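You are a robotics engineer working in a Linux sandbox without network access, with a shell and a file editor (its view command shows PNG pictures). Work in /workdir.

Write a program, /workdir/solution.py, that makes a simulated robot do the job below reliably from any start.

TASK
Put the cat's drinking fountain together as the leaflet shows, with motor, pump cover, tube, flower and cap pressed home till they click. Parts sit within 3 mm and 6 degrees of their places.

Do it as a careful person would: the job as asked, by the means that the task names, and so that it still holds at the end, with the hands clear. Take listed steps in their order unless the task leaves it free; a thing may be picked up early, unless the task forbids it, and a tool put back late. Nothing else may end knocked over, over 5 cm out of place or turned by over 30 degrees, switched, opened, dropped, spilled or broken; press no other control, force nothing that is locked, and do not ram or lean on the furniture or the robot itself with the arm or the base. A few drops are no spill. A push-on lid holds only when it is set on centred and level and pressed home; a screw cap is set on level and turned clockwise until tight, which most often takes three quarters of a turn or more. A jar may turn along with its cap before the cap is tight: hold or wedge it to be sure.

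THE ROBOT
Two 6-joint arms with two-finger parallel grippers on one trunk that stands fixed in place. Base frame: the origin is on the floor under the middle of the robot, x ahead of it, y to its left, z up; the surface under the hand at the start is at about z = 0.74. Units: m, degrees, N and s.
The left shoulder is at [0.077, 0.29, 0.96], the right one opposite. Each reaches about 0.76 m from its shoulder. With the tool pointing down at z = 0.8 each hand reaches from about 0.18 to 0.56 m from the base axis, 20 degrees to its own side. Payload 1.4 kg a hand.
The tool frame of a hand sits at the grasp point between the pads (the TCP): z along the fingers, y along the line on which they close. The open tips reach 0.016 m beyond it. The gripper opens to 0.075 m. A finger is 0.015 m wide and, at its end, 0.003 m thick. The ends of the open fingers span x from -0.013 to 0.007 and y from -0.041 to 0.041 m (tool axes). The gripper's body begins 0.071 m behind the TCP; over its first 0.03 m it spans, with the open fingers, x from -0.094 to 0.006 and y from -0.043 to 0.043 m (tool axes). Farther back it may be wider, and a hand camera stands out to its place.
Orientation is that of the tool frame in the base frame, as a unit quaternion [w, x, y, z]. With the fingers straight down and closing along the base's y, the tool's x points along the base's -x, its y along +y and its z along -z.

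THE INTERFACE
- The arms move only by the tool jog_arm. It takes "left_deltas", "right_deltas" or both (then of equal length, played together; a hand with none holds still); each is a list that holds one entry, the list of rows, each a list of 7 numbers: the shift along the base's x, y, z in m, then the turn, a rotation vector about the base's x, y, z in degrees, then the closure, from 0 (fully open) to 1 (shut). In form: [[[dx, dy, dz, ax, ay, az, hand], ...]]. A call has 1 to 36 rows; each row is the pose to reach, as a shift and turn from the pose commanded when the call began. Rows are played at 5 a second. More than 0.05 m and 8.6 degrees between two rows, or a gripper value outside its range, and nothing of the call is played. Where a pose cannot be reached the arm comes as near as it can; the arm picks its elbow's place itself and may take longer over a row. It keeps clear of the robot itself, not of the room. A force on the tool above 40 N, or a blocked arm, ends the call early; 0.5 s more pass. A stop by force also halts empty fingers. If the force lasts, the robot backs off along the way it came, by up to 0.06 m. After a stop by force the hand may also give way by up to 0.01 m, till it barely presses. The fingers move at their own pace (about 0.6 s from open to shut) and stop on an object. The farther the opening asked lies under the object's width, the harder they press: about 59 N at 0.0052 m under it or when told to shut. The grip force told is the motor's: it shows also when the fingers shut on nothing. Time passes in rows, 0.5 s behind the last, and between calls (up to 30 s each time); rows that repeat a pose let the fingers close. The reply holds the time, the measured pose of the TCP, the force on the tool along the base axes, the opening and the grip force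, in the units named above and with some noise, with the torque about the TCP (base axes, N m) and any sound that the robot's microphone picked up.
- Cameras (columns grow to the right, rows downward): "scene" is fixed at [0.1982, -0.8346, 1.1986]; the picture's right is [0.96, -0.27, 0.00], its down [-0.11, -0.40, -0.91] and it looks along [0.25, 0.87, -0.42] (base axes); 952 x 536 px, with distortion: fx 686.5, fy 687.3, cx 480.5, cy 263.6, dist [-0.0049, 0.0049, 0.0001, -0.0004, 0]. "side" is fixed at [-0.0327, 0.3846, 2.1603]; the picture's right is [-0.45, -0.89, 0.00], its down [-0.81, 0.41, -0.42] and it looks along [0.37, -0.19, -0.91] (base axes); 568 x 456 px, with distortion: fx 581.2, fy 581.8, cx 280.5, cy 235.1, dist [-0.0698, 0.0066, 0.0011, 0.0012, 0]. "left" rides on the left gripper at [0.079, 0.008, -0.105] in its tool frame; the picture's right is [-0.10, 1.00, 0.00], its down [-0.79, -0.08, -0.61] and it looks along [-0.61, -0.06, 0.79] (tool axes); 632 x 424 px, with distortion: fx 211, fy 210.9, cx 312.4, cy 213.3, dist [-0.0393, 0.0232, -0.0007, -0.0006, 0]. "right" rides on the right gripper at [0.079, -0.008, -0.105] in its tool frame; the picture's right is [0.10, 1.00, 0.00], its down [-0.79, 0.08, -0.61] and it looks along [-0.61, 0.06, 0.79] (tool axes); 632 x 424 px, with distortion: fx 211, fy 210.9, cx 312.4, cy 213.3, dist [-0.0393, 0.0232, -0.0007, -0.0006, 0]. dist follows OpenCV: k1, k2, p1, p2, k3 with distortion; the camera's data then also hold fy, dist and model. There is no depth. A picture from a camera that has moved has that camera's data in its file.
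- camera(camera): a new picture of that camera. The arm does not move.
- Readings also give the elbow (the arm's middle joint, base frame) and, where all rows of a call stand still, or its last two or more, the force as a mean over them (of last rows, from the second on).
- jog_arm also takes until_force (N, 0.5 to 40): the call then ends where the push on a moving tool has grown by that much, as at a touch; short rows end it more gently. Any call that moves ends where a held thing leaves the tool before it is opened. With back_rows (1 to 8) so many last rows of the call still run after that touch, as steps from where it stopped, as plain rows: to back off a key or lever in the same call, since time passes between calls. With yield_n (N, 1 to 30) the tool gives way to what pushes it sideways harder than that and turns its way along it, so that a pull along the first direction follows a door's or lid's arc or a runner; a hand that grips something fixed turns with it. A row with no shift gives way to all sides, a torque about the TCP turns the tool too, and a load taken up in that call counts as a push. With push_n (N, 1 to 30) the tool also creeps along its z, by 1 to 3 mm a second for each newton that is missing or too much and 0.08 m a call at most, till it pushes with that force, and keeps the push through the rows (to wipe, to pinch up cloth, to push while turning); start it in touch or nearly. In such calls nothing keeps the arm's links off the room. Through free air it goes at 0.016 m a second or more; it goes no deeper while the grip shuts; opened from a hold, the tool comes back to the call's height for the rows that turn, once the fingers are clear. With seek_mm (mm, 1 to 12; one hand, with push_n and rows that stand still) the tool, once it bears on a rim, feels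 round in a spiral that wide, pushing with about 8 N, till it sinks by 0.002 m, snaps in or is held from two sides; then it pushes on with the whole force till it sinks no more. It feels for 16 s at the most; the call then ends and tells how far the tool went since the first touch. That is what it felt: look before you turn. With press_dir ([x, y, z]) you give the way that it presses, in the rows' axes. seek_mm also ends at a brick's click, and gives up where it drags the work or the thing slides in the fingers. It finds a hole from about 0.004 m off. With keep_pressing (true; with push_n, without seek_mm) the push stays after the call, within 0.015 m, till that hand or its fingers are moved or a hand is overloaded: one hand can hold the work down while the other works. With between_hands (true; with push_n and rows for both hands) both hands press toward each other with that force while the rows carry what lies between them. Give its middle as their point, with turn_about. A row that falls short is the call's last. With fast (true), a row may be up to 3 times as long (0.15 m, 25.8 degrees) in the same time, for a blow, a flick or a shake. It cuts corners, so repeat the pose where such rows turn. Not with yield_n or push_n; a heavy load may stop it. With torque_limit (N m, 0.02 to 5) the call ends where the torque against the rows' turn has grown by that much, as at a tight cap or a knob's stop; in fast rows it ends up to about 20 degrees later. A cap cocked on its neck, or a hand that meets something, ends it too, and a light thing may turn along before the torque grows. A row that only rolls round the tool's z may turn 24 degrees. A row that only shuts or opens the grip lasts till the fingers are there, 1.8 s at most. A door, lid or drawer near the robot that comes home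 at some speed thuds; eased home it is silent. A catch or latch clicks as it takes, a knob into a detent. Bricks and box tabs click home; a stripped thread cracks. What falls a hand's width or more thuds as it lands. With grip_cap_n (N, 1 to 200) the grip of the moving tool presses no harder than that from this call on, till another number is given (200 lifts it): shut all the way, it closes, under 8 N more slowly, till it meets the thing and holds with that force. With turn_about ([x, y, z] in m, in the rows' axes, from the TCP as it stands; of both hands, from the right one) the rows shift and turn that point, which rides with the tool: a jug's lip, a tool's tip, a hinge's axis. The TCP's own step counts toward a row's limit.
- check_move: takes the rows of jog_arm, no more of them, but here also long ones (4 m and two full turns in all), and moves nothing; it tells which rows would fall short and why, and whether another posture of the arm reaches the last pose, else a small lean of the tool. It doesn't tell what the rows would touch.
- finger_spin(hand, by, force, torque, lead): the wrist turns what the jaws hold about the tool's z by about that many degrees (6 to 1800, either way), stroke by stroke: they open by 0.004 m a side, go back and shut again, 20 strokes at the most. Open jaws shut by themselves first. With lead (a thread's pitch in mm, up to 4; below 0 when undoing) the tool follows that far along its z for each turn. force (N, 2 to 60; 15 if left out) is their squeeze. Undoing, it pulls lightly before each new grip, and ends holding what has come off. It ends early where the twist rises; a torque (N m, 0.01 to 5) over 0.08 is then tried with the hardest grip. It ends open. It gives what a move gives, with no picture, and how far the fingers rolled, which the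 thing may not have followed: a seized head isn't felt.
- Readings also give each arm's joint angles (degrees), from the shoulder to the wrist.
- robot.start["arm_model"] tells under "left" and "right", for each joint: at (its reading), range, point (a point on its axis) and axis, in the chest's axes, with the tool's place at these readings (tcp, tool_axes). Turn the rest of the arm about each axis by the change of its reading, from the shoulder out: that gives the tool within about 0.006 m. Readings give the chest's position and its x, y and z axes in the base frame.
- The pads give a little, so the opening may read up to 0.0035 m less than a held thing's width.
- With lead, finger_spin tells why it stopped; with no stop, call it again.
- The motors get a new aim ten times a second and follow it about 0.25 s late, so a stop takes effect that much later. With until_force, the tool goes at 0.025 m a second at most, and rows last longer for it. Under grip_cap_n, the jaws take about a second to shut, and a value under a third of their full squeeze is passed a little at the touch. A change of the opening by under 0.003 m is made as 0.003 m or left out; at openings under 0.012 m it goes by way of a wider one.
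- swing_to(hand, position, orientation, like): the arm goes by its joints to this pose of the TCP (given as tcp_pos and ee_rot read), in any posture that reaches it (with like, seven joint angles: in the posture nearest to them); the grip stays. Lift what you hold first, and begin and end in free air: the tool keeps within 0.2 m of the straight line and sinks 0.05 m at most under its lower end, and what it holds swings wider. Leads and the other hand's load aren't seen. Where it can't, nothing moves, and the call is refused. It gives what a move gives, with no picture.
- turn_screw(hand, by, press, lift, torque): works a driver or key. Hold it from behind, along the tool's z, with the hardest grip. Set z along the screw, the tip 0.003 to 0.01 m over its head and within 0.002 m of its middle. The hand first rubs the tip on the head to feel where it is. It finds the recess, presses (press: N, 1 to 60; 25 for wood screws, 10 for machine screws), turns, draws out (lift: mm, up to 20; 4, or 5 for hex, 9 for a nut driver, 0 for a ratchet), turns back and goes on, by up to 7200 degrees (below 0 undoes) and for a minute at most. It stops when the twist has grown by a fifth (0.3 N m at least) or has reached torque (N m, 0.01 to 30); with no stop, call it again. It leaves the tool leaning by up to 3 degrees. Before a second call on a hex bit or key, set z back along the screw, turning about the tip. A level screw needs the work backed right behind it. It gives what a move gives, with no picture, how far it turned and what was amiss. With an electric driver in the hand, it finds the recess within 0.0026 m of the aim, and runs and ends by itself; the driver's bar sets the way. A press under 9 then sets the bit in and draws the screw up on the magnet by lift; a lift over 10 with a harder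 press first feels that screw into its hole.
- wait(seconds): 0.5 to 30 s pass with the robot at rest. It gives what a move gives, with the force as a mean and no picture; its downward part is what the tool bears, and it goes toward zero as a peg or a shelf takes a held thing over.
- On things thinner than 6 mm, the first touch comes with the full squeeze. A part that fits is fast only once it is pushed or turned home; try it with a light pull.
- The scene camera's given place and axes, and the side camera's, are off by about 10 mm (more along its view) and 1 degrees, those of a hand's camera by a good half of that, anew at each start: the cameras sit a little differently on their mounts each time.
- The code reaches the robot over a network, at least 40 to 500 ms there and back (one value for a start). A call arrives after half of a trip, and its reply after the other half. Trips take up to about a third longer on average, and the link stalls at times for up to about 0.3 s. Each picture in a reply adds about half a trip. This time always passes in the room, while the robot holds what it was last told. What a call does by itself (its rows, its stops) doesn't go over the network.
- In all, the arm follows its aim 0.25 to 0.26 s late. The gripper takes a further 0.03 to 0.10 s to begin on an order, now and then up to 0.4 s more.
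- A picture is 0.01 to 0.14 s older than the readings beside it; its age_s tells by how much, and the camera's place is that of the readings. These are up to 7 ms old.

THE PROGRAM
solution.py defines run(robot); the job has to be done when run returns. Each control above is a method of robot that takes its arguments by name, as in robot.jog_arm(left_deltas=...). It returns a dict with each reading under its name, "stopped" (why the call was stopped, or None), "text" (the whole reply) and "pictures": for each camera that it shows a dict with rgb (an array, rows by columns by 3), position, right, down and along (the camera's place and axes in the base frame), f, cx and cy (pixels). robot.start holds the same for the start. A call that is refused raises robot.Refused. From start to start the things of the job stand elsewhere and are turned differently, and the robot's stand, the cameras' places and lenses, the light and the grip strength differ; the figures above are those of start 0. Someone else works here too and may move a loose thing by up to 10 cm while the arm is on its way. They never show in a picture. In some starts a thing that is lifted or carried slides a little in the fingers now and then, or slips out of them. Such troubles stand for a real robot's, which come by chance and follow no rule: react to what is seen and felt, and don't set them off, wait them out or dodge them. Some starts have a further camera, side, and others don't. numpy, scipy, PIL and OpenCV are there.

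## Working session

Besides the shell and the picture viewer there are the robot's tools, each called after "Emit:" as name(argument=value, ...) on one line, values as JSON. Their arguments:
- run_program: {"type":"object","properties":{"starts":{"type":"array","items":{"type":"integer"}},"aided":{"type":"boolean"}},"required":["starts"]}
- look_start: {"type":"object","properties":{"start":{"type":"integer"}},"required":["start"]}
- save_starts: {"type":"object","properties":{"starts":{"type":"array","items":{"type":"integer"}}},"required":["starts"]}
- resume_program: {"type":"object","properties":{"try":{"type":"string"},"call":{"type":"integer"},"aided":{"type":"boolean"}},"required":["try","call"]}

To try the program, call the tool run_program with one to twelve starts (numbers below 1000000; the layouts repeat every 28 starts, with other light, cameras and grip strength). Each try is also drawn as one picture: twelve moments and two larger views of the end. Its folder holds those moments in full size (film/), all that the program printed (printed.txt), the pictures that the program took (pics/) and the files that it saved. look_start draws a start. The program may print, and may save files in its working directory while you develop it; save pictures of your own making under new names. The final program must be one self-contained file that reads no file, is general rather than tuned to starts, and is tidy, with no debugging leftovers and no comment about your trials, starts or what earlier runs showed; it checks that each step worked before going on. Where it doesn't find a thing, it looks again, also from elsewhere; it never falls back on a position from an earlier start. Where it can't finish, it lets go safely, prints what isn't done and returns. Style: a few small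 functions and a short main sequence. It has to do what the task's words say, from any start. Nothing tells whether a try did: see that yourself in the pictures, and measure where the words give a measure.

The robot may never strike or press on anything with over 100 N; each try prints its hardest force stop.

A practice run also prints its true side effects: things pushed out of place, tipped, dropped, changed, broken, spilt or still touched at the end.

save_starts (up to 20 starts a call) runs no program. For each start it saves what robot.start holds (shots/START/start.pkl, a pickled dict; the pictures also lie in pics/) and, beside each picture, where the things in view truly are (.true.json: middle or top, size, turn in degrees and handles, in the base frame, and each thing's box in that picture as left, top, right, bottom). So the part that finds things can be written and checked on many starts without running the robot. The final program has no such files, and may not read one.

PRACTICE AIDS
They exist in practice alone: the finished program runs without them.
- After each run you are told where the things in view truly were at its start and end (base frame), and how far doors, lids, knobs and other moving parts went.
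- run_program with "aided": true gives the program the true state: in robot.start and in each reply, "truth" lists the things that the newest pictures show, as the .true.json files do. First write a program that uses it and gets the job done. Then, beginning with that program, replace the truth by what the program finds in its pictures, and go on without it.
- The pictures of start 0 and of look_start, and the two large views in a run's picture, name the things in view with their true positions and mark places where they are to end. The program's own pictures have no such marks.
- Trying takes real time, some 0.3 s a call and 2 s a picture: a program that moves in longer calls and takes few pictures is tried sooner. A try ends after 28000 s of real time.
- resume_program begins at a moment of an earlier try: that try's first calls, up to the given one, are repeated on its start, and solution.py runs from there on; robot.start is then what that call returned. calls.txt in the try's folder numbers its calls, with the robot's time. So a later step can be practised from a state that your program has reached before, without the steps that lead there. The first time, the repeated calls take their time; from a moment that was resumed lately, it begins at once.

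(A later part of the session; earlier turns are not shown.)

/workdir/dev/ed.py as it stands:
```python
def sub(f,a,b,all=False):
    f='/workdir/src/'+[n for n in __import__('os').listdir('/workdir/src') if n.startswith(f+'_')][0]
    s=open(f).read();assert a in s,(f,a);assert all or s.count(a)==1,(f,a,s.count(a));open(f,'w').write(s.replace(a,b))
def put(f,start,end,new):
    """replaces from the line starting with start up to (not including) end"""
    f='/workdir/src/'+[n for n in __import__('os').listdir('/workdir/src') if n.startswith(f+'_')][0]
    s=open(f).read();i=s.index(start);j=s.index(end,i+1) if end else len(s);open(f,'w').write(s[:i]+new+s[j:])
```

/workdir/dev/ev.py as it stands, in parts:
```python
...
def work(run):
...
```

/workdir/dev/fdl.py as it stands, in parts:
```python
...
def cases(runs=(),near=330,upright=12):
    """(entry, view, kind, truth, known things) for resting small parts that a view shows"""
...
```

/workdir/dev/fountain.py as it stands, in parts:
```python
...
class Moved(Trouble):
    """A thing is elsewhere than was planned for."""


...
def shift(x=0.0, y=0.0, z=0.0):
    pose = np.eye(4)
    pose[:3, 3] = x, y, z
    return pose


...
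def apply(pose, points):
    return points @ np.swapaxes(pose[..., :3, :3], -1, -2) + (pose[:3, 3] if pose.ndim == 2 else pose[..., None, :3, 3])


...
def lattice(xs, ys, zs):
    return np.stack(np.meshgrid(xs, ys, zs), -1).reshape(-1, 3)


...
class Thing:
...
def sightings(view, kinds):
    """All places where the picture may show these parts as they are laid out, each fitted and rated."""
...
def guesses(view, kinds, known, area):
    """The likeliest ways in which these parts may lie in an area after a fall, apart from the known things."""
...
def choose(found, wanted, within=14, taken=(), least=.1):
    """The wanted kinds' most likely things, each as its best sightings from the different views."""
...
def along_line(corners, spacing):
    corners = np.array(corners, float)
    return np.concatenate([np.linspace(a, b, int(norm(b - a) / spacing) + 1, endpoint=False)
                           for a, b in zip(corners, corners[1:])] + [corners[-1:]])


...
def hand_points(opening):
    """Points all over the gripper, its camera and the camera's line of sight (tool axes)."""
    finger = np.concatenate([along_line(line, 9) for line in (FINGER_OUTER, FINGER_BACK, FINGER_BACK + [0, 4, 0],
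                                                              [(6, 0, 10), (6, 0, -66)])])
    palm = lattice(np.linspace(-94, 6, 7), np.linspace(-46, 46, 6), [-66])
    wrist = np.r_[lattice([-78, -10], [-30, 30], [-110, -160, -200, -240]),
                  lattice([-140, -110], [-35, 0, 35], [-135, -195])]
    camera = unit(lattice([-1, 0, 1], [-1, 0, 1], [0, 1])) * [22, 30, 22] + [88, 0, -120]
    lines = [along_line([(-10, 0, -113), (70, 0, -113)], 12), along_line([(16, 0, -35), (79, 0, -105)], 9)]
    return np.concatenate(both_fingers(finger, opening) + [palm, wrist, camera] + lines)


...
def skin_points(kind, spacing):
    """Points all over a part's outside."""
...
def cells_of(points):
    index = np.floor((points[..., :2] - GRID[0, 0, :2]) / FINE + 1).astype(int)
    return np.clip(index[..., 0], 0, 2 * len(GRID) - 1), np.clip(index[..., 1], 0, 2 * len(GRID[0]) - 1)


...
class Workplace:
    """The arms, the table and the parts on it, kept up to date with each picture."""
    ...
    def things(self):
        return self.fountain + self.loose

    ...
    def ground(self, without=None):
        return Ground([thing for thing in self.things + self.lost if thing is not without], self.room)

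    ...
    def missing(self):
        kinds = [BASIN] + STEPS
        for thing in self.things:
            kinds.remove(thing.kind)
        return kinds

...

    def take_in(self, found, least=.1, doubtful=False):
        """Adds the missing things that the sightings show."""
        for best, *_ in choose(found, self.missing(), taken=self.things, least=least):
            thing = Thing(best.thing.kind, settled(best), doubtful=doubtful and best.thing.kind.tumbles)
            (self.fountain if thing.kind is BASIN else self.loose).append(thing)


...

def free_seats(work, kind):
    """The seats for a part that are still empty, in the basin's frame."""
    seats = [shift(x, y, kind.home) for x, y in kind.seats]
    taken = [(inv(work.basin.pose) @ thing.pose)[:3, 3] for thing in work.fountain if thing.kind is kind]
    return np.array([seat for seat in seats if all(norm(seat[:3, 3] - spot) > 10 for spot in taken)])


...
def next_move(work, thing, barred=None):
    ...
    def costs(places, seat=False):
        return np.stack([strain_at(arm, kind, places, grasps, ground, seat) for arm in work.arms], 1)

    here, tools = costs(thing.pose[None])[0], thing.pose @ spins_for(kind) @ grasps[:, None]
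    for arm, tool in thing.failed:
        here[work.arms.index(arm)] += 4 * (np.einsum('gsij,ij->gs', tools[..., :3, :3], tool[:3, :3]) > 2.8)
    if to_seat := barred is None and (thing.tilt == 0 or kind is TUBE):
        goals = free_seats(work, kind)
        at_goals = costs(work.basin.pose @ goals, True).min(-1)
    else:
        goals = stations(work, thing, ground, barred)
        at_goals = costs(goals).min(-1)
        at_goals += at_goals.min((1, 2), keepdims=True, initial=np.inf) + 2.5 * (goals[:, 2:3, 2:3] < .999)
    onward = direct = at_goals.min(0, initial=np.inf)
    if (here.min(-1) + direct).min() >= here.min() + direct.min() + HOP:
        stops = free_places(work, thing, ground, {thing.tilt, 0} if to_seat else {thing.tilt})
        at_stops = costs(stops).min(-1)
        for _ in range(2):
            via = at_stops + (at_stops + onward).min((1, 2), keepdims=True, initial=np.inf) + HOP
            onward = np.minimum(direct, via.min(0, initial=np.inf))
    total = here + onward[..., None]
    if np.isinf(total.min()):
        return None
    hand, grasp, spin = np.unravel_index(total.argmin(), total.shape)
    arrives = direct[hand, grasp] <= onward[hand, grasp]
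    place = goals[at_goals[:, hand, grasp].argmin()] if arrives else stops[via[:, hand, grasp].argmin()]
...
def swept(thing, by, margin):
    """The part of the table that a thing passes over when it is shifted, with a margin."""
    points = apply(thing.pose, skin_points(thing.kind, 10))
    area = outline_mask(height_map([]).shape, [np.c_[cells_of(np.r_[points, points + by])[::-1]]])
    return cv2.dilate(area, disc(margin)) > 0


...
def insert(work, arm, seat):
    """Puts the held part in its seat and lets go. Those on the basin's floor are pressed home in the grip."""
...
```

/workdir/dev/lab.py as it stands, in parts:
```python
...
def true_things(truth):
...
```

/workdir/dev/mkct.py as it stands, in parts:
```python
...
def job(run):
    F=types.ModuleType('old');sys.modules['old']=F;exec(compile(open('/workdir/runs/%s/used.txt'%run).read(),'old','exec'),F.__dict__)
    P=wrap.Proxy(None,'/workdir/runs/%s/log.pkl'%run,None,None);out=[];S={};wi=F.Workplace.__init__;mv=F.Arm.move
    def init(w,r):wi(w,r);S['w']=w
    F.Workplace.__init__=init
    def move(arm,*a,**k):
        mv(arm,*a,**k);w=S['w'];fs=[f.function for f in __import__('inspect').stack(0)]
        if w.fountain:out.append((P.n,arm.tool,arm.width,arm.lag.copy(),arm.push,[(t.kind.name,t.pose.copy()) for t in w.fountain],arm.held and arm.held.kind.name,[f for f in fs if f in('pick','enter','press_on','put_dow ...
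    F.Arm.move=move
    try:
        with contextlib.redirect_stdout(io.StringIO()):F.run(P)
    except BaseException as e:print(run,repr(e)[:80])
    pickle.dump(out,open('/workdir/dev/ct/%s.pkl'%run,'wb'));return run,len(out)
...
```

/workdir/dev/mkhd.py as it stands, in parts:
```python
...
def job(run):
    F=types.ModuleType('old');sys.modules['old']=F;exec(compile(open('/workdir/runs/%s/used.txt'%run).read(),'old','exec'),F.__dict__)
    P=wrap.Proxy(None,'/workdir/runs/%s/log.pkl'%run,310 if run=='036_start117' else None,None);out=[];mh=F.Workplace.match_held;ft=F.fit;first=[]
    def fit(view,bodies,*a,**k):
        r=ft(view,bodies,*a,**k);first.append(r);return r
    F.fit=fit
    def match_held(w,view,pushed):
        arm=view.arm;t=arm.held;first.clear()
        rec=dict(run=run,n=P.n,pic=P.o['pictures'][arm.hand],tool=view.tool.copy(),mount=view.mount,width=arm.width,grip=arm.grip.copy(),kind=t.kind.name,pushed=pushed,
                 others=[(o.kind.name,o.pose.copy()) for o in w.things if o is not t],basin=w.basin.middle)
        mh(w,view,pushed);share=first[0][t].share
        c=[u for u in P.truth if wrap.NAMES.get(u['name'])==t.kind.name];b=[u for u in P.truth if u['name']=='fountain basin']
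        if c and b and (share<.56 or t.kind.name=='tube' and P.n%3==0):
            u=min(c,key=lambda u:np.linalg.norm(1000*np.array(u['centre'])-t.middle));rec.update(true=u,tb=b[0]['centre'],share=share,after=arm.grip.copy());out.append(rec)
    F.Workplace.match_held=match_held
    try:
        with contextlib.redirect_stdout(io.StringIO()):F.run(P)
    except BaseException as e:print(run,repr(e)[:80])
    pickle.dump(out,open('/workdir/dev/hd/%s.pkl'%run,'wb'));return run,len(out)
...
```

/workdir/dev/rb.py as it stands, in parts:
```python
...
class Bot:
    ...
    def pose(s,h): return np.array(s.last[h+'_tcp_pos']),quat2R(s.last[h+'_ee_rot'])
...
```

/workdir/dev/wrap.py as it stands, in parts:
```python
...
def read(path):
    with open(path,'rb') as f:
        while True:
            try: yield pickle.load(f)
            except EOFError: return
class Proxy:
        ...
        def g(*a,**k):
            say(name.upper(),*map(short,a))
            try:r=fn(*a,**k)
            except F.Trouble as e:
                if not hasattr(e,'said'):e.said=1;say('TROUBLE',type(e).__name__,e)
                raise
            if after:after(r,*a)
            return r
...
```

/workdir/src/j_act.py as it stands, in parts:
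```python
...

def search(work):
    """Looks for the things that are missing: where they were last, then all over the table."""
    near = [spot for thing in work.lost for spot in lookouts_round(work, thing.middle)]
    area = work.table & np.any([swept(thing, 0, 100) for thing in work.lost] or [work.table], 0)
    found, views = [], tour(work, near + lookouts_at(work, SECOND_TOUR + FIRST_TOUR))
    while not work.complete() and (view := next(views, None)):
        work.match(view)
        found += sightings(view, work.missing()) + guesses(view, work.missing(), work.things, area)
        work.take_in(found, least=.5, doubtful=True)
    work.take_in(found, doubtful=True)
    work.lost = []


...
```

```bash
cd /workdir/dev; cat t12.py; cat t11.py | head -40; cat g8.py
```

```text
# planner dry run for fallen parts
from t11 import world
from lab import *
import time
from multiprocessing import Pool
def job(i):
    out=[]
    for k in (MOTOR,ROTOR,COVER,SLEEVE,CARTRIDGE,FLOAT,FILTER,FLOWER,CAP):
        for tilt in k.tilts[1:]:
            w=world(i);w.basin.pose=shifted(w.basin.pose,basin_shift(w)) if 0 else w.basin.pose
            b=w.basin.middle;w.basin.pose=shifted(w.basin.pose,[min(0,480-b[0]),0,0])
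            for s in STEPS[:STEPS.index(k)]:
                t=next(t for t in w.loose if t.kind is s);w.loose.remove(t);t.pose=w.basin.pose@free_seats(w,s)[0];w.fountain.append(t)
            t=next(t for t in w.loose if t.kind is k)
            w.loose=[u for u in w.loose if u is t or norm(u.middle-w.basin.middle)>135]
            if norm(t.middle-w.basin.middle)<135:t.pose=free_places(w,t,w.ground(t),[0])[0]
            t.pose=shift(*t.middle[:2])@turn('z',np.random.default_rng(i).uniform(0,360))@resting(k,tilt);o='';t0=time.time()
            for _ in range(6):
                m=next_move(w,t)
                if m is None:o+='FAIL';break
                T=t.pose@m.grasp;o+='%s%.0f'%(m.arm.hand[0],angle_of(-T[2,0],-T[2,2]))
                if m.is_seat:o+='S';break
                t.pose=m.place;o+='>%.0f '%np.degrees(np.arccos(np.clip(m.place[2,2],-1,1)));t.pose=at_rest(t,t.middle[:2])
            out.append('%s%d: %s (%.0fs)'%(k.name[-5:],tilt,o,time.time()-t0))
    return i,out
if __name__=='__main__':
    for i,o in Pool(2).imap(job,list(map(int,sys.argv[1:]))):print(i,' | '.join(o))
from lab import *
import time
L=pickle.load(open('../layouts.pkl','rb')) if 0 else None
def world(i):
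    import json
    st=pickle.load(open(f'../shots/{i}/start.pkl','rb'));w=Workplace(types.SimpleNamespace(start=st));seen={}
    for f in glob.glob(f'../shots/{i}/pics/*.true.json'):
        for t in json.load(open(f))['things']: seen[t['name'],tuple(t.get('centre',()))]=t
    T=true_things(list(seen.values()));w.fountain=[t for t in T if t.kind is BASIN];w.loose=[t for t in T if t.kind is not BASIN]
    b=w.basin.middle;X,Y=np.meshgrid(np.arange(405*2//2*1+1)*2+119,np.arange(780)*2-781,indexing='ij');X=X[:len(w.table)];Y=Y[:len(w.table)]
    front=min(45*np.floor((b[0]-190-5)/45)+5,min(t.middle[0]-t.kind.radius for t in T)-8)
    w.table=((X>front)&(X<front+520)&(Y<b[1]+680)&~((abs(Y-b[1])<210)&(X>front+335)))|(cv2.dilate(height_map(w.things),disc(14))>0);w.room=room_map(w.table)
    return w
def do(w,t,barred=None):
    o=''
    for _ in range(4):
        m=next_move(w,t,barred)
        if m is None:
            if barred is not None:return o+'FAIL'
            a=w.nearest(t.middle);way=unit((a.base-t.middle)*[1,1,0]);by=(110 if t.kind.square else 230)*way;mg=max(14,60-t.kind.radius)
            for u in in_the_way(w,swept(t,by,mg)):
                if u is not t:o+='[%s %s]'%(u.kind.name[-4:],do(w,u,swept(t,by,mg+14)))
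            if next_move(w,t) is None:
                try:T=t.pose@dragging_grasp(w,a,t)
                except Trouble:w.loose.append(t);return o+'FAIL'
                o+='DRAG%.0f'%np.degrees(np.arccos(-T[2,2]));t.pose=shifted(t.pose,100*way)
            continue
        o+='%s%.0f'%(m.arm.hand[0],angle_of(-m.grasp[2,0],-m.grasp[2,2]))
        if m.is_seat: t.pose=w.basin.pose@m.place;w.loose.remove(t);w.fountain.append(t);return o
        t.pose=m.place
        if barred is not None and t not in in_the_way(w,barred): return o
    return o+'LOOP'
if __name__=='__main__':
  for i in map(int,sys.argv[1:]):
    w=world(i);t0=time.time();by=basin_shift(w);o=[]
    if by.any():
        area=swept(w.basin,by,14)
        for t in in_the_way(w,area): o.append('(%s %s)'%(t.kind.name[-4:],do(w,t,cv2.dilate(np.uint8(area),disc(14))>0)))
        try: a,g=wall_grasp(w,by)
        except Trouble: o.append('NOSLIDE')
# rough detection in search views
from fdl import *
from multiprocessing import Pool
import collections
def job(run):
    out=[]
    for e,v,k,t,c,d in cases([run],400,12):
        if d<float(sys.argv[1]) or d>float(sys.argv[2]):continue
        known=true_things([u for u in e['truth'] if norm(1000*np.array(u['centre'])-c)>1]);t0=__import__('time').time()
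        S=guesses(v,[k],known,table_of(run)&swept(Thing(k,shift(*c)),0,100))
        good=[s for s in S if norm((s.thing.middle-c)[:2])<18]
        bad=[s for s in S if s not in good and all(norm((s.thing.middle-o.middle)[:2])>.9*(k.radius+o.kind.radius) for o in known)]
        g=max(good,key=lambda s:s.quality,default=None)
        out.append((k.name[-6:],t,g.quality if g else 0,g and g.thing.tilt==t,max([s.quality for s in bad]+[0]),run[-2:],e['n'],__import__('time').time()-t0))
    return out
if __name__=='__main__':
    R=sum(Pool(2).map(job,[f[3:-4] for f in sorted(glob.glob('fd/*.pkl'))],1),[]);T=collections.defaultdict(list)
    for r in R:T[r[:2]].append(r)
    for k,rs in sorted(T.items()):print(k,len(rs),'q',np.quantile([r[2] for r in rs],[0,.2,.5,.8]).round(2).tolist(),'tilt ok',sum(bool(r[3]) for r in rs),'false',[(round(float(r[4]),2),r[5],r[6]) for r in rs if r[4]>.25][:4],'%.1fs'%np.mean([r[7] for r in rs]))
```

```bash
cd /workdir/dev; cat fdl.py; (timeout 500 env PYTHONPATH=.:$PYTHONPATH python t11.py $(seq 0 2 27) > /tmp/t11_a0.txt 2>&1 &) ; timeout 500 env PYTHONPATH=.:$PYTHONPATH python t11.py $(seq 1 2 27) > /tmp/t11_a1.txt 2>&1; sleep 20; cat /tmp/t11_a0.txt /tmp/t11_a1.txt | grep -c . ; cat /tmp/t11_a0.txt /tmp/t11_a1.txt | grep -c "FAIL\|LOOP\|NOSLIDE\|DRAG"; head -3 /tmp/t11_a0.txt | cut -c1-300
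```

```text
from lab import *
import wrap
def cases(runs=(),near=330,upright=12):
    """(entry, view, kind, truth, known things) for resting small parts that a view shows"""
    rng=np.random.default_rng(0)
    for f in sorted(glob.glob('fd/*.pkl')):
        if runs and not any(r in f for r in runs):continue
        last={}
        for e in wrap.read(f):
            v=None
            for u in e['truth']:
                k=NAMES.get(u['name'])
                if k is None or k.square:continue
                c=1000*np.array(u['centre']);tilt=u['tilt']
                if k in(SLEEVE,FLOAT) and tilt>170:tilt=0
                t=min(k.tilts,key=lambda t:abs(t-tilt))
                if abs(t-tilt)>3 or abs(Thing(k,resting(k,t)).middle[2]-c[2])>2:continue
                eye=apply(e['tool'],e['mount'][:3,3]);d=norm(eye-c)
                if d>near or d<120 or (eye-c)[2]/d<.62:continue
                key=k,t,tuple((c//20).astype(int))
                if key in last and norm(last[key]-eye)<25:continue
                if t==k.tilts[0] and rng.integers(upright):continue
                v=v or View(e['pic'],e['tool'].copy(),e['mount'],e['width'])
                ring=c+apply(turn('z',np.arange(0,360,30)),np.array([[k.radius+3,0,0]]))[:,0]
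                if v.shows(ring).mean()<.9:continue
                others=[o for o in true_things([x for x in e['truth'] if x is not u and x['tilt']<3])]
                if hidden(np.r_[ring,c[None]],v.eye,others).any():continue
                last[key]=eye
                yield e,v,k,t,c,d
def table_of(run):
    f='fd/%s.table.npy'%run
    if not os.path.exists(f):
        L=list(wrap.read('fd/%s.pkl'%run));L=sorted(L,key=lambda e:-e['tool'][2,3])[:24]
        np.save(f,table_map([View(e['pic'],e['tool'].copy(),e['mount'],e['width']) for e in L],true_things(L[0]['truth'])))
    return np.load(f)
28
2
0 16s [-70. -20.] [474, 511] tube:l95r-45l15/l10c3 idge:r20 dish:r20/l15c0top ower:r20/l15c0 cap:r20/l15c0
2 9s [-90.  40.] [503, 510] (idge r10) tube:l-45l15/l10c1 idge:r15 dish:r20/l15c0top ower:r20/l20c0 cap:r20/l20c0
4 11s [-110.   20.] [506, 525] tube:l-60l15/l10c3 idge:r25l15 dish:r40r20/l20c0top ower:r20/l20c0 cap:r20/l20c0
```

```bash
cd /workdir/dev; cat > /tmp/e1.py <<'E'
import sys;sys.path.insert(0,'/workdir/dev')
from ed import *
put('g',"    finger = np.concatenate([along_line(line, 9)","    wrist = np.r_[","""    flank = [(6, 13, -25), (-43, 6, -25), (6, 22, -48), (-96, 6, -54)]
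    finger = np.concatenate([along_line(line, 9) for line in (FINGER_OUTER, FINGER_BACK, FINGER_BACK + [0, 4, 0],
                                                              flank, [(6, 0, 10), (6, 0, -66)])])
    palm = lattice(np.linspace(-94, 6, 9), np.linspace(-48, 48, 6), [-66])
""")
sub('i',"def free_seats(work, kind):",'''def exposure(work, kind, places, ground):
    """A cost for each place on the table: the higher, the nearer a part is there to the edge or to other things."""
    room = FINE * ndimage.distance_transform_edt(work.table & (ground.grown(2) == 0))
    least = room[cells_of(apply(places, skin_points(kind, 10)))].min(-1)
    return np.interp(least, (12, 45), (1.5, 0))[:, None, None]


def free_seats(work, kind):''')
sub('i',"        at_goals = costs(goals).min(-1)\n","        at_goals = costs(goals).min(-1) + exposure(work, kind, goals, ground) / 2\n")
sub('i',"        at_stops = costs(stops).min(-1)\n","        at_stops = costs(stops).min(-1) + exposure(work, kind, stops, ground) / 2\n")
sub('h',"doubtful=doubtful and best.thing.kind.tumbles)","doubtful=doubtful and not best.thing.kind.square)")
E
python /tmp/e1.py; timeout 100 env PYTHONPATH=.:$PYTHONPATH python -c "import lab"; (timeout 500 env PYTHONPATH=.:$PYTHONPATH python t11.py $(seq 0 2 27) > /tmp/t11_b0.txt 2>&1 &) ; sleep 3; timeout 500 env PYTHONPATH=.:$PYTHONPATH python t11.py $(seq 1 2 27) > /tmp/t11_b1.txt 2>&1; sleep 25; for v in a b; do cat /tmp/t11_${v}0.txt /tmp/t11_${v}1.txt | sort -n | sed 's/ [0-9]*s / /' > /tmp/t11_$v.txt; done; diff /tmp/t11_a.txt /tmp/t11_b.txt | grep "^[<>]" | sort -k2,2n -s | cut -c1-190 | head -50
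```

```text
< 0 [-70. -20.] [474, 511] tube:l95r-45l15/l10c3 idge:r20 dish:r20/l15c0top ower:r20/l15c0 cap:r20/l15c0
> 0 [-60. -20.] [483, 519] tube:l85r-45l15/l10c3 idge:r15 dish:r20/l15c0top ower:r20/l15c0 cap:r20/l15c0
< 1 [-120.   80.] [520, 498] (idge r10) tube:l95l-55r15/r10c3 idge:r15 dish:r20/r15c0top ower:r15/r15c0 cap:r15/r20c0
> 1 [-120.   80.] [520, 498] (idge r10) tube:l95l-55l20/r10c3 idge:r15 dish:r20/r15c0top ower:r15/r15c0 cap:r15/r20c0
< 5 [-60.  20.] [474, 523] (idge r10) tube:l90r-45r20/l10c3 idge:r15 dish:r20/l15c0top ower:l15/l15c0 cap:r20/l15c0
> 5 [-60.  20.] [474, 523] (idge r10) tube:l-105l-45l10/l10c3 idge:r15 dish:r20/l15c0top ower:l15/l15c0 cap:r20/l15c0
< 6 [-90.   0.] [517, 429] tube:l-60r15/r10c3 idge:r10 dish:r40r10/r10c0top ower:r10/r10c0 cap:r10/r15c0
> 6 [-90.   0.] [517, 429] tube:l-60l20/r10c3 idge:r15 dish:r40r10/r10c0top ower:r10/r10c0 cap:r10/r15c0
< 12 [0. 0.] [421, 484] tube:r-45l10/r10c3 idge:r10 dish:r15/l10c0top ower:r15/l10c0 cap:r25/l10c0
> 12 [0. 0.] [421, 484] tube:r-45l10/r10c3 idge:r15 dish:r15/l10c0top ower:r15/l10c0 cap:r25/l10c0
< 13 [-110.   20.] [517, 413] tube:r-45r10/r10c3 idge:r10 dish:r15/r10c0top ower:r10/r10c0 cap:r10/r10c0
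> 13 [-110.   20.] [517, 413] tube:r-45r10/r10c3 idge:r15 dish:r15/r10c0top ower:r10/r10c0 cap:r10/r10c0
< 15 [-110.    0.] [510, 462] tube:r-45r10/r5c3 idge:r10 dish:r20/r15c0top ower:r15/r15c0 cap:r15/r15c0
> 15 [-100.   20.] [505, 481] tube:r-45r15/l15c3 idge:r15 dish:r20/r15c0top ower:r15/r15c0 cap:r15/r15c0
< 16 [-100.    0.] [510, 540] tube:l-115r-45l15/l15c1 idge:r15 dish:r45r25/l20c0top ower:l20/l20c0 cap:r25/l20c0
> 16 [-100.    0.] [510, 540] tube:l120l-55l15/l15c1 idge:r15 dish:r45r25/l20c0top ower:l20/l20c0 cap:r25/l20c0
< 17 [-30.  20.] [497, 495] tube:l-60l15/r10c3 idge:r10 dish:r15/r15c0top ower:r15/r15c0 cap:l15/r20c0
> 17 [-30.  20.] [497, 495] tube:l-60l15/r10c3 idge:r15 dish:r15/r15c0top ower:r15/r15c0 cap:l15/r20c0
< 18 [-110.    0.] [527, 415] tube:l-45r10/r10c3 idge:r10 dish:r30/r10c0top ower:r10/r10c0 cap:r10/r10c0
> 18 [-110.    0.] [527, 415] tube:l-45r10/r10c3 idge:r15 dish:r30/r10c0top ower:r10/r10c0 cap:r10/r10c0
< 21 [-120. -120.] [642, 512] (idge r15) tube:l-60r15/r15c3 idge:r20 dish:r50r20/r20c0top ower:r20/r20c0 cap:r20/r20c0
> 21 [-120. -120.] [642, 512] (idge r15) tube:l-50r15/r15c3 idge:r20 dish:r50r20/r20c0top ower:r20/r20c0 cap:r20/r20c0
< 23 [-100.   20.] [513, 455] (ower l10) tube:l95r-45r10/r10c3 idge:r40r10 dish:r10/r15c0top ower:l20/r15c0 cap:r10/r15c0
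> 23 [-100.   20.] [513, 455] (ower l10) tube:l100r-50r10/r10c3 idge:r40r15 dish:r10/r15c0top ower:l20/r15c0 cap:r10/r15c0
< 24 [-100.    0.] [545, 471] (ower l10) tube:l-45r10/r10c3 idge:r10 dish:r35r15/r15c0top ower:l25/r15c0 cap:r15/r15c0
> 24 [-100.    0.] [545, 471] (ower l10) tube:l-60r20/r10c3 idge:r15 dish:r35r15/r15c0top ower:l25/r15c0 cap:r15/r15c0
< 25 [-130.    0.] [504, 448] (idge r10) tube:l100r-45r10/r5c3 idge:r10 dish:r20/r10c0top ower:r10/r15c0 cap:r10/r15c0
> 25 [-90.   0.] [534, 481] (idge r10) tube:l100r-45r15/r10c3 idge:r15 dish:r20/r15c0top ower:r15/r15c0 cap:r15/r15c0
< 26 [-120.   40.] [522, 576] (tube l110) tube:l100l-55l20/l15c4 idge:r40l15 dish:r30/l20c0top ower:r30/l20c0 cap:r30/l25c0
> 26 [-120.   40.] [522, 576] (tube l120) tube:l95l-55l20/l15c4 idge:r40l15 dish:r30/l20c0top ower:r30/l20c0 cap:r30/l25c0
< 27 [0. 0.] [451, 665] tube:l-60l10/l5c3 idge:l20 dish:r15l10/l10c0top ower:l30/l15c0 cap:l10/l15c0
> 27 [ -70. -120.] [431, 530] (cap l10) tube:l-60l10/l5c3 idge:l20 dish:r20/l10c0top ower:r20/l10c0 cap:l10/l15c0
```

```bash
cd /workdir/dev; cat > g10.py <<'E'
from fdl import *
from multiprocessing import Pool
def job(run):
    out=[]
    for e,v,k,t,c,d in cases([run],260,2):
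        if k is not TUBE or t==0:continue
        known=true_things([u for u in e['truth'] if norm(1000*np.array(u['centre'])-c)>1])
        S=guesses(v,[k],known,swept(Thing(k,shift(*c)),0,70));g=max(S,key=lambda s:s.quality,default=None)
        T=true_things([u for u in e['truth'] if norm(1000*np.array(u['centre'])-c)<1])[0]
        S2=sightings(v,[k]);g2=max(S2,key=lambda s:s.quality,default=None)
        f=lambda g:g and '%.2f t%d d%.0f a%.1f'%(g.quality,g.thing.tilt,norm((g.thing.middle-c)[:2]),abs(g.thing.pose[:3,2]@T.pose[:3,2]))
        out.append((run,e['n'],round(d),f(g),f(g2)))
    return out[:8]
if __name__=='__main__':
    for r in sum(Pool(2).map(job,[f[3:-4] for f in sorted(glob.glob('fd/*.pkl'))],1),[]):print(*r)
E
timeout 500 env PYTHONPATH=.:$PYTHONPATH python g10.py | head -40
```

```text
027_start55 137 198 0.34 t94 d5 a1.0 0.75 t94 d3 a1.0
027_start55 142 170 0.90 t94 d2 a1.0 0.54 t94 d4 a1.0
028_start58 196 200 0.42 t94 d12 a1.0 0.76 t94 d3 a1.0
029_start79 66 179 0.82 t94 d2 a1.0 0.23 t94 d7 a1.0
029_start79 70 149 0.21 t94 d14 a1.0 0.23 t94 d4 a1.0
029_start79 264 130 0.93 t94 d4 a1.0 0.71 t94 d4 a1.0
030_start74 225 219 0.88 t94 d6 a1.0 0.16 t94 d3 a1.0
030_start75 201 187 0.15 t0 d24 a0.1 0.46 t94 d4 a1.0
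030_start81 186 223 0.74 t94 d2 a1.0 0.45 t94 d1 a1.0
032_start45 126 196 0.32 t94 d18 a1.0 0.82 t94 d1 a1.0
032_start45 278 201 0.28 t94 d17 a1.0 0.83 t94 d1 a1.0
032_start45 401 212 0.36 t94 d13 a1.0 0.37 t94 d269 a1.0
032_start46 186 181 0.39 t94 d16 a1.0 0.61 t94 d4 a1.0
032_start47 433 218 0.86 t94 d3 a1.0 0.27 t94 d8 a1.0
```

```bash
cd /workdir/dev; cat > gh.py <<'E'
import sys,os,types,numpy as np,wrap,io,contextlib
run='036_start117'
F=types.ModuleType('old');sys.modules['old']=F;exec(compile(open('/workdir/runs/%s/used.txt'%run).read(),'old','exec'),F.__dict__)
P=wrap.Proxy(None,'/workdir/runs/%s/log.pkl'%run,600,None);tk=F.Workplace.take_in
def take(w,found,least=.1,doubtful=False):
    for g in F.choose(found,w.missing(),taken=w.things,least=least):
        t=g[0].thing
        if doubtful:print(P.n,t.kind.name,t.tilt,t.middle,least,np.round([s.quality for s in g],2).tolist(),'on table',w.table[F.cells_of(F.apply(t.pose,F.skin_points(t.kind,10)))].mean().round(2),file=sys.stderr)
    tk(w,found,least,doubtful)
F.Workplace.take_in=take
try:
    with contextlib.redirect_stdout(io.StringIO()):F.run(P)
except BaseException as e:print(repr(e))
E
timeout 570 env PYTHONPATH=.:$PYTHONPATH python gh.py
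```

```text
End('upto')322 flower 47 [ 373.  -123.9  758.2] 0.5 [0.55, 0.46] on table 1.0
342 tube 0 [ 351.  -100.6  777.9] 0.5 [0.55, 0.35, 0.3, 0.24] on table 1.0
429 tube 94 [494.7 280.3 752.4] 0.1 [0.4, 0.2, 0.12] on table 1.0
466 tube 94 [656.1 207.4 752.7] 0.5 [0.56, 0.4, 0.36, 0.24] on table 0.58
537 tube 94 [659.8  82.5 754.5] 0.5 [0.35, 0.31, 0.31, 0.27, 0.26, 0.25, 0.24] on table 0.43
558 tube 94 [665.1  78.2 752.6] 0.5 [0.38, 0.36, 0.31, 0.29, 0.27, 0.24, 0.22] on table 0.3
576 tube 94 [665.   79.7 752.2] 0.5 [0.42, 0.33, 0.31, 0.31, 0.24, 0.22] on table 0.29
596 tube 94 [662.8  76.8 752.6] 0.5 [0.35, 0.32, 0.31, 0.3, 0.3, 0.28, 0.19] on table 0.34
```

```bash
cd /workdir/dev; cat > /tmp/e1.py <<'E'
import sys;sys.path.insert(0,'/workdir/dev')
from ed import *
sub('h',"doubtful=doubtful and not best.thing.kind.square)","doubtful=doubtful and best.thing.kind.tumbles)")
sub('h',"    def take_in(self, found,",'''    def bears(self, thing):
        """Whether a thing would be on the table where it is taken to be."""
        return self.table[cells_of(apply(thing.pose, skin_points(thing.kind, 10)))].mean() > .75

    def take_in(self, found,''')
sub('j',"""        found += sightings(view, work.missing()) + guesses(view, work.missing(), work.things, area)
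""","""        new = sightings(view, work.missing()) + guesses(view, work.missing(), work.things, area)
        found += [sighting for sighting in new if work.bears(sighting.thing) or not sighting.thing.lying]
""") if 'def search' in open('/workdir/src/j_act.py').read() else print('elsewhere')
E
python /tmp/e1.py; grep -l "def search" ../src/*; timeout 100 env PYTHONPATH=.:$PYTHONPATH python -c "import lab"; python lint.py; timeout 300 env PYTHONPATH=.:$PYTHONPATH python mock.py 5 27 | tail -4; cat ../solution.py
```

```text
../src/j_act.py
unused ['_', '__init__', 'run']
undefined []
long function rim_points 30
long function fit 46
long function next_move 33
long function enter 33
local edges {'eye'}
long function match 29
2038 lines; [0, 0, 0, 0]
The fountain is put together.
5 392 calls 15s
The fountain is put together.
27 407 calls 19s
import sys
sys.path.insert(0,'/workdir/dev')
import wrap
def run(robot): wrap.main(robot)
```

Emit:
run_program(starts=[117,128,131,133,136,137,138,139], aided=true)

```text
start 117: the program ran to its end; ended at 110 s after 36 calls; force stops 0; side effects: fountain stone is still touched; picture: runs/037_start117/film.png
truly, at the start (base frame, m): fountain basin middle [0.517, 0.021, 0.775], turned -98.0 degrees; pump rotor middle [0.37, 0.472, 0.754], turned 122.0 degrees; pump sleeve middle [0.391, 0.178, 0.756], turned 96.0 degrees; level float middle [0.6, 0.162, 0.749], turned 53.0 degrees; mineral cartridge middle [0.39, -0.031, 0.761], turned -62.0 degrees; filter holder middle [0.55, 0.353, 0.753], turned -97.0 degrees; carbon filter middle [0.488, 0.161, 0.748], turned -41.0 degrees; carbon filter middle [0.413, -0.299, 0.748], turned 120.0 degrees; carbon filter middle [0.577, -0.113, 0.748], turned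 124.0 degrees; carbon filter middle [0.373, 0.029, 0.748], turned -103.0 degrees; drinking dish middle [0.545, -0.24, 0.757], turned -90.0 degrees; pump motor middle [0.344, 0.106, 0.755], turned -173.0 degrees; pump cover middle [0.41, 0.396, 0.757], turned 27.0 degrees; riser tube middle [0.395, 0.254, 0.752], turned 58.0 degrees; flower spout middle [0.379, -0.124, 0.753], turned -123.0 degrees; bubbler cap middle [0.506, -0.113, 0.748], turned 171.0 degrees
truly, at the end (base frame, m): fountain basin middle [0.517, 0.021, 0.775], turned -98.0 degrees; pump rotor middle [0.37, 0.472, 0.754], turned 122.0 degrees; pump sleeve middle [0.391, 0.178, 0.756], turned 96.0 degrees; level float middle [0.6, 0.162, 0.749], turned 53.0 degrees; mineral cartridge middle [0.39, -0.031, 0.779], turned -62.0 degrees; filter holder middle [0.55, 0.353, 0.753], turned -97.0 degrees; carbon filter middle [0.488, 0.161, 0.748], turned -41.0 degrees; carbon filter middle [0.413, -0.299, 0.748], turned 120.0 degrees; carbon filter middle [0.577, -0.113, 0.748], turned 124.0 degrees; carbon filter middle [0.373, 0.029, 0.748], turned -103.0 degrees; drinking dish middle [0.545, -0.24, 0.757], turned -90.0 degrees; pump motor middle [0.344, 0.106, 0.755], turned -173.0 degrees; pump cover middle [0.41, 0.396, 0.757], turned 27.0 degrees; riser tube middle [0.395, 0.254, 0.752], turned 58.0 degrees; flower spout middle [0.379, -0.124, 0.753], turned -123.0 degrees; bubbler cap middle [0.506, -0.113, 0.748], turned 171.0 degrees
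KeyError: "local variable ''doubt'' is not defined"
calls 36 real 148 cpu 29

start 128: the program ran to its end; ended at 111 s after 38 calls; force stops 0; side effects: fountain cover is still touched; picture: runs/037_start128/film.png
truly, at the start (base frame, m): fountain basin middle [0.59, 0.026, 0.775], turned -125.0 degrees; pump rotor middle [0.486, 0.529, 0.754], turned 142.0 degrees; pump sleeve middle [0.456, 0.285, 0.756], turned 170.0 degrees; level float middle [0.645, 0.2, 0.749], turned -141.0 degrees; mineral cartridge middle [0.475, -0.174, 0.761], turned 175.0 degrees; filter holder middle [0.606, 0.383, 0.753], turned 96.0 degrees; carbon filter middle [0.436, -0.088, 0.748], turned -175.0 degrees; carbon filter middle [0.542, -0.202, 0.748], turned 99.0 degrees; carbon filter middle [0.628, -0.149, 0.748], turned -35.0 degrees; carbon filter middle [0.573, 0.247, 0.748], turned 85.0 degrees; drinking dish middle [0.717, -0.303, 0.757], turned 64.0 degrees; pump motor middle [0.455, 0.392, 0.755], turned -28.0 degrees; pump cover middle [0.434, 0.009, 0.757], turned -126.0 degrees; riser tube middle [0.41, 0.123, 0.752], turned -107.0 degrees; flower spout middle [0.485, 0.201, 0.753], turned 162.0 degrees; bubbler cap middle [0.464, -0.263, 0.748], turned 48.0 degrees
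truly, at the end (base frame, m): fountain basin middle [0.59, 0.026, 0.775], turned -125.0 degrees; pump rotor middle [0.486, 0.529, 0.754], turned 142.0 degrees; pump sleeve middle [0.456, 0.285, 0.756], turned 170.0 degrees; level float middle [0.645, 0.2, 0.749], turned -141.0 degrees; mineral cartridge middle [0.475, -0.174, 0.761], turned 175.0 degrees; filter holder middle [0.606, 0.383, 0.753], turned 96.0 degrees; carbon filter middle [0.436, -0.088, 0.748], turned -175.0 degrees; carbon filter middle [0.542, -0.202, 0.748], turned 99.0 degrees; carbon filter middle [0.628, -0.149, 0.748], turned -35.0 degrees; carbon filter middle [0.573, 0.247, 0.748], turned 85.0 degrees; drinking dish middle [0.717, -0.303, 0.757], turned 64.0 degrees; pump motor middle [0.455, 0.392, 0.755], turned -28.0 degrees; pump cover middle [0.435, 0.01, 0.775], turned -127.0 degrees; riser tube middle [0.41, 0.123, 0.752], turned -107.0 degrees; flower spout middle [0.485, 0.201, 0.753], turned 162.0 degrees; bubbler cap middle [0.464, -0.263, 0.748], turned 48.0 degrees
KeyError: "local variable ''doubt'' is not defined"
calls 38 real 151 cpu 30

start 131: the program ran to its end; ended at 111 s after 37 calls; force stops 0; side effects: fountain pump is still touched; picture: runs/037_start131/film.png
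truly, at the start (base frame, m): fountain basin middle [0.445, 0.089, 0.775], turned -4.0 degrees; pump rotor middle [0.371, 0.234, 0.754], turned -170.0 degrees; pump sleeve middle [0.438, 0.402, 0.756], turned -19.0 degrees; level float middle [0.424, -0.116, 0.749], turned 100.0 degrees; mineral cartridge middle [0.414, -0.032, 0.761], turned -8.0 degrees; filter holder middle [0.582, 0.445, 0.753], turned -80.0 degrees; carbon filter middle [0.287, 0.078, 0.748], turned 94.0 degrees; carbon filter middle [0.554, -0.127, 0.748], turned -6.0 degrees; carbon filter middle [0.534, -0.041, 0.748], turned 85.0 degrees; carbon filter middle [0.31, -0.049, 0.748], turned 37.0 degrees; drinking dish middle [0.618, -0.317, 0.757], turned 148.0 degrees; pump motor middle [0.434, 0.244, 0.755], turned -6.0 degrees; pump cover middle [0.529, 0.218, 0.757], turned 18.0 degrees; riser tube middle [0.382, 0.503, 0.752], turned -115.0 degrees; flower spout middle [0.417, -0.323, 0.753], turned 77.0 degrees; bubbler cap middle [0.361, -0.201, 0.748], turned 173.0 degrees
truly, at the end (base frame, m): fountain basin middle [0.445, 0.089, 0.775], turned -4.0 degrees; pump rotor middle [0.371, 0.234, 0.754], turned -170.0 degrees; pump sleeve middle [0.438, 0.402, 0.756], turned -19.0 degrees; level float middle [0.424, -0.116, 0.749], turned 100.0 degrees; mineral cartridge middle [0.414, -0.032, 0.761], turned -8.0 degrees; filter holder middle [0.582, 0.445, 0.753], turned -80.0 degrees; carbon filter middle [0.287, 0.078, 0.748], turned 94.0 degrees; carbon filter middle [0.554, -0.127, 0.748], turned -6.0 degrees; carbon filter middle [0.534, -0.041, 0.748], turned 85.0 degrees; carbon filter middle [0.31, -0.049, 0.748], turned 37.0 degrees; drinking dish middle [0.618, -0.317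, 0.757], turned 148.0 degrees; pump motor middle [0.433, 0.244, 0.772], turned -6.0 degrees; pump cover middle [0.529, 0.218, 0.757], turned 18.0 degrees; riser tube middle [0.382, 0.503, 0.752], turned -115.0 degrees; flower spout middle [0.417, -0.323, 0.753], turned 77.0 degrees; bubbler cap middle [0.361, -0.201, 0.748], turned 173.0 degrees
KeyError: "local variable ''doubt'' is not defined"
calls 37 real 150 cpu 30

start 133: the program ran to its end; ended at 111 s after 38 calls; force stops 0; side effects: fountain filter1 is still touched; picture: runs/037_start133/film.png
truly, at the start (base frame, m): fountain basin middle [0.661, -0.005, 0.775], turned 100.0 degrees; pump rotor middle [0.503, 0.297, 0.754], turned -49.0 degrees; pump sleeve middle [0.676, 0.146, 0.756], turned -61.0 degrees; level float middle [0.561, -0.437, 0.749], turned -7.0 degrees; mineral cartridge middle [0.55, -0.166, 0.761], turned 103.0 degrees; filter holder middle [0.659, 0.283, 0.753], turned 95.0 degrees; carbon filter middle [0.501, -0.07, 0.748], turned 51.0 degrees; carbon filter middle [0.683, -0.185, 0.748], turned 13.0 degrees; carbon filter middle [0.482, 0.021, 0.748], turned 42.0 degrees; carbon filter middle [0.482, 0.091, 0.748], turned -168.0 degrees; drinking dish middle [0.727, -0.372, 0.757], turned -69.0 degrees; pump motor middle [0.458, 0.37, 0.755], turned -91.0 degrees; pump cover middle [0.533, 0.454, 0.757], turned 130.0 degrees; riser tube middle [0.475, 0.189, 0.752], turned 80.0 degrees; flower spout middle [0.556, -0.298, 0.753], turned 144.0 degrees; bubbler cap middle [0.456, -0.332, 0.748], turned -5.0 degrees
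truly, at the end (base frame, m): fountain basin middle [0.661, -0.005, 0.775], turned 100.0 degrees; pump rotor middle [0.503, 0.297, 0.754], turned -49.0 degrees; pump sleeve middle [0.676, 0.146, 0.756], turned -61.0 degrees; level float middle [0.561, -0.437, 0.749], turned -7.0 degrees; mineral cartridge middle [0.55, -0.166, 0.761], turned 103.0 degrees; filter holder middle [0.659, 0.283, 0.753], turned 95.0 degrees; carbon filter middle [0.501, -0.071, 0.766], turned 51.0 degrees; carbon filter middle [0.683, -0.185, 0.748], turned 13.0 degrees; carbon filter middle [0.482, 0.021, 0.748], turned 42.0 degrees; carbon filter middle [0.482, 0.091, 0.748], turned -168.0 degrees; drinking dish middle [0.727, -0.372, 0.757], turned -69.0 degrees; pump motor middle [0.458, 0.37, 0.755], turned -91.0 degrees; pump cover middle [0.533, 0.454, 0.757], turned 130.0 degrees; riser tube middle [0.475, 0.189, 0.752], turned 80.0 degrees; flower spout middle [0.556, -0.298, 0.753], turned 144.0 degrees; bubbler cap middle [0.456, -0.332, 0.748], turned -5.0 degrees
KeyError: "local variable ''doubt'' is not defined"
calls 38 real 150 cpu 30

start 136: the program ran to its end; ended at 139 s after 41 calls; force stops 0; side effects: fountain flower is still touched; picture: runs/037_start136/film.png
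truly, at the start (base frame, m): fountain basin middle [0.567, -0.062, 0.775], turned -96.0 degrees; pump rotor middle [0.411, 0.393, 0.754], turned 155.0 degrees; pump sleeve middle [0.55, 0.082, 0.756], turned 115.0 degrees; level float middle [0.43, -0.263, 0.749], turned -113.0 degrees; mineral cartridge middle [0.456, -0.191, 0.761], turned 17.0 degrees; filter holder middle [0.716, 0.299, 0.753], turned -71.0 degrees; carbon filter middle [0.492, -0.353, 0.748], turned -106.0 degrees; carbon filter middle [0.636, -0.24, 0.748], turned -59.0 degrees; carbon filter middle [0.474, -0.433, 0.748], turned -154.0 degrees; carbon filter middle [0.648, 0.079, 0.748], turned 7.0 degrees; drinking dish middle [0.665, -0.449, 0.757], turned -30.0 degrees; pump motor middle [0.555, 0.213, 0.755], turned -52.0 degrees; pump cover middle [0.474, 0.372, 0.757], turned 27.0 degrees; riser tube middle [0.453, 0.088, 0.752], turned 118.0 degrees; flower spout middle [0.413, -0.056, 0.753], turned -150.0 degrees; bubbler cap middle [0.44, -0.501, 0.748], turned 46.0 degrees
truly, at the end (base frame, m): fountain basin middle [0.574, -0.114, 0.775], turned -95.0 degrees; pump rotor middle [0.411, 0.393, 0.754], turned 155.0 degrees; pump sleeve middle [0.55, 0.082, 0.756], turned 115.0 degrees; level float middle [0.43, -0.263, 0.749], turned -113.0 degrees; mineral cartridge middle [0.456, -0.191, 0.761], turned 17.0 degrees; filter holder middle [0.716, 0.299, 0.753], turned -71.0 degrees; carbon filter middle [0.492, -0.353, 0.748], turned -106.0 degrees; carbon filter middle [0.636, -0.24, 0.748], turned -59.0 degrees; carbon filter middle [0.474, -0.433, 0.748], turned -154.0 degrees; carbon filter middle [0.648, 0.079, 0.748], turned 7.0 degrees; drinking dish middle [0.665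, -0.449, 0.757], turned -30.0 degrees; pump motor middle [0.555, 0.213, 0.755], turned -52.0 degrees; pump cover middle [0.474, 0.372, 0.757], turned 27.0 degrees; riser tube middle [0.453, 0.088, 0.752], turned 118.0 degrees; flower spout middle [0.413, -0.056, 0.772], turned -151.0 degrees; bubbler cap middle [0.44, -0.501, 0.748], turned 46.0 degrees
Trying again: something has been moved
KeyError: "local variable ''doubt'' is not defined"
calls 41 real 175 cpu 42

start 137: the program ran to its end; ended at 115 s after 36 calls; force stops 0; side effects: fountain stone is still touched; picture: runs/037_start137/film.png
truly, at the start (base frame, m): fountain basin middle [0.558, -0.045, 0.775], turned -86.0 degrees; pump rotor middle [0.396, 0.385, 0.754], turned -48.0 degrees; pump sleeve middle [0.503, 0.092, 0.756], turned -91.0 degrees; level float middle [0.422, -0.179, 0.749], turned 135.0 degrees; mineral cartridge middle [0.398, -0.124, 0.761], turned 150.0 degrees; filter holder middle [0.59, 0.316, 0.753], turned 115.0 degrees; carbon filter middle [0.338, 0.014, 0.748], turned -116.0 degrees; carbon filter middle [0.56, -0.229, 0.748], turned -128.0 degrees; carbon filter middle [0.539, 0.164, 0.748], turned 1.0 degrees; carbon filter middle [0.585, 0.099, 0.748], turned 93.0 degrees; drinking dish middle [0.579, -0.449, 0.757], turned 86.0 degrees; pump motor middle [0.415, 0.071, 0.755], turned 58.0 degrees; pump cover middle [0.373, 0.234, 0.757], turned 96.0 degrees; riser tube middle [0.402, 0.152, 0.752], turned -6.0 degrees; flower spout middle [0.434, -0.338, 0.753], turned 79.0 degrees; bubbler cap middle [0.466, -0.249, 0.748], turned -18.0 degrees
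truly, at the end (base frame, m): fountain basin middle [0.558, -0.045, 0.775], turned -86.0 degrees; pump rotor middle [0.396, 0.385, 0.754], turned -48.0 degrees; pump sleeve middle [0.503, 0.092, 0.756], turned -91.0 degrees; level float middle [0.422, -0.179, 0.749], turned 135.0 degrees; mineral cartridge middle [0.398, -0.123, 0.779], turned 151.0 degrees; filter holder middle [0.59, 0.316, 0.753], turned 115.0 degrees; carbon filter middle [0.338, 0.014, 0.748], turned -116.0 degrees; carbon filter middle [0.56, -0.229, 0.748], turned -128.0 degrees; carbon filter middle [0.539, 0.164, 0.748], turned 1.0 degrees; carbon filter middle [0.585, 0.099, 0.748], turned 93.0 degrees; drinking dish middle [0.579, -0.449, 0.757], turned 86.0 degrees; pump motor middle [0.415, 0.071, 0.755], turned 58.0 degrees; pump cover middle [0.373, 0.234, 0.757], turned 96.0 degrees; riser tube middle [0.402, 0.152, 0.752], turned -6.0 degrees; flower spout middle [0.434, -0.338, 0.753], turned 79.0 degrees; bubbler cap middle [0.466, -0.249, 0.748], turned -18.0 degrees
KeyError: "local variable ''doubt'' is not defined"
calls 36 real 151 cpu 29

start 138: the program ran to its end; ended at 102 s after 40 calls; force stops 0; side effects: fountain foam is still touched; picture: runs/037_start138/film.png
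truly, at the start (base frame, m): fountain basin middle [0.638, 0.009, 0.775], turned 79.0 degrees; pump rotor middle [0.485, 0.11, 0.754], turned -90.0 degrees; pump sleeve middle [0.471, 0.04, 0.756], turned 125.0 degrees; level float middle [0.493, -0.07, 0.749], turned -88.0 degrees; mineral cartridge middle [0.49, -0.405, 0.761], turned 138.0 degrees; filter holder middle [0.65, 0.37, 0.753], turned 35.0 degrees; carbon filter middle [0.481, -0.144, 0.748], turned 77.0 degrees; carbon filter middle [0.647, -0.48, 0.748], turned 31.0 degrees; carbon filter middle [0.628, -0.128, 0.748], turned 14.0 degrees; carbon filter middle [0.696, 0.181, 0.748], turned -104.0 degrees; drinking dish middle [0.627, -0.266, 0.757], turned -85.0 degrees; pump motor middle [0.443, 0.236, 0.755], turned 43.0 degrees; pump cover middle [0.547, 0.212, 0.757], turned -35.0 degrees; riser tube middle [0.555, 0.146, 0.752], turned 14.0 degrees; flower spout middle [0.481, -0.266, 0.753], turned -86.0 degrees; bubbler cap middle [0.55, -0.423, 0.748], turned 138.0 degrees
truly, at the end (base frame, m): fountain basin middle [0.638, 0.009, 0.775], turned 79.0 degrees; pump rotor middle [0.485, 0.11, 0.754], turned -90.0 degrees; pump sleeve middle [0.47, 0.042, 0.774], turned 125.0 degrees; level float middle [0.493, -0.07, 0.749], turned -88.0 degrees; mineral cartridge middle [0.49, -0.405, 0.761], turned 138.0 degrees; filter holder middle [0.65, 0.37, 0.753], turned 35.0 degrees; carbon filter middle [0.481, -0.144, 0.748], turned 77.0 degrees; carbon filter middle [0.647, -0.48, 0.748], turned 31.0 degrees; carbon filter middle [0.628, -0.128, 0.748], turned 14.0 degrees; carbon filter middle [0.696, 0.181, 0.748], turned -104.0 degrees; drinking dish middle [0.627, -0.266, 0.757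], turned -85.0 degrees; pump motor middle [0.443, 0.236, 0.755], turned 43.0 degrees; pump cover middle [0.547, 0.212, 0.757], turned -35.0 degrees; riser tube middle [0.555, 0.146, 0.752], turned 14.0 degrees; flower spout middle [0.481, -0.266, 0.753], turned -86.0 degrees; bubbler cap middle [0.55, -0.423, 0.748], turned 138.0 degrees
KeyError: "local variable ''doubt'' is not defined"
calls 40 real 129 cpu 27

start 139: the program ran to its end; ended at 111 s after 37 calls; force stops 0; side effects: fountain pump is still touched; picture: runs/037_start139/film.png
truly, at the start (base frame, m): fountain basin middle [0.5, 0.199, 0.775], turned 89.0 degrees; pump rotor middle [0.446, 0.426, 0.754], turned 98.0 degrees; pump sleeve middle [0.438, 0.341, 0.756], turned 74.0 degrees; level float middle [0.447, -0.265, 0.749], turned -93.0 degrees; mineral cartridge middle [0.48, -0.058, 0.761], turned 158.0 degrees; filter holder middle [0.566, 0.482, 0.753], turned 173.0 degrees; carbon filter middle [0.366, -0.269, 0.748], turned 108.0 degrees; carbon filter middle [0.412, -0.1, 0.748], turned -75.0 degrees; carbon filter middle [0.53, 0.071, 0.748], turned -104.0 degrees; carbon filter middle [0.36, 0.253, 0.748], turned -128.0 degrees; drinking dish middle [0.562, -0.182, 0.757], turned -86.0 degrees; pump motor middle [0.374, 0.182, 0.755], turned 161.0 degrees; pump cover middle [0.449, 0.064, 0.757], turned 140.0 degrees; riser tube middle [0.421, 0.519, 0.752], turned 123.0 degrees; flower spout middle [0.404, -0.184, 0.753], turned -50.0 degrees; bubbler cap middle [0.383, 0.061, 0.748], turned 57.0 degrees
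truly, at the end (base frame, m): fountain basin middle [0.5, 0.199, 0.775], turned 89.0 degrees; pump rotor middle [0.446, 0.426, 0.754], turned 98.0 degrees; pump sleeve middle [0.438, 0.341, 0.756], turned 74.0 degrees; level float middle [0.447, -0.265, 0.749], turned -93.0 degrees; mineral cartridge middle [0.48, -0.058, 0.761], turned 158.0 degrees; filter holder middle [0.566, 0.482, 0.753], turned 173.0 degrees; carbon filter middle [0.366, -0.269, 0.748], turned 108.0 degrees; carbon filter middle [0.412, -0.1, 0.748], turned -75.0 degrees; carbon filter middle [0.53, 0.071, 0.748], turned -104.0 degrees; carbon filter middle [0.36, 0.253, 0.748], turned -128.0 degrees; drinking dish middle [0.562, -0.182, 0.757], turned -86.0 degrees; pump motor middle [0.372, 0.182, 0.773], turned 161.0 degrees; pump cover middle [0.449, 0.064, 0.757], turned 140.0 degrees; riser tube middle [0.421, 0.519, 0.752], turned 123.0 degrees; flower spout middle [0.404, -0.184, 0.753], turned -50.0 degrees; bubbler cap middle [0.383, 0.061, 0.748], turned 57.0 degrees
KeyError: "local variable ''doubt'' is not defined"
calls 37 real 141 cpu 27
```

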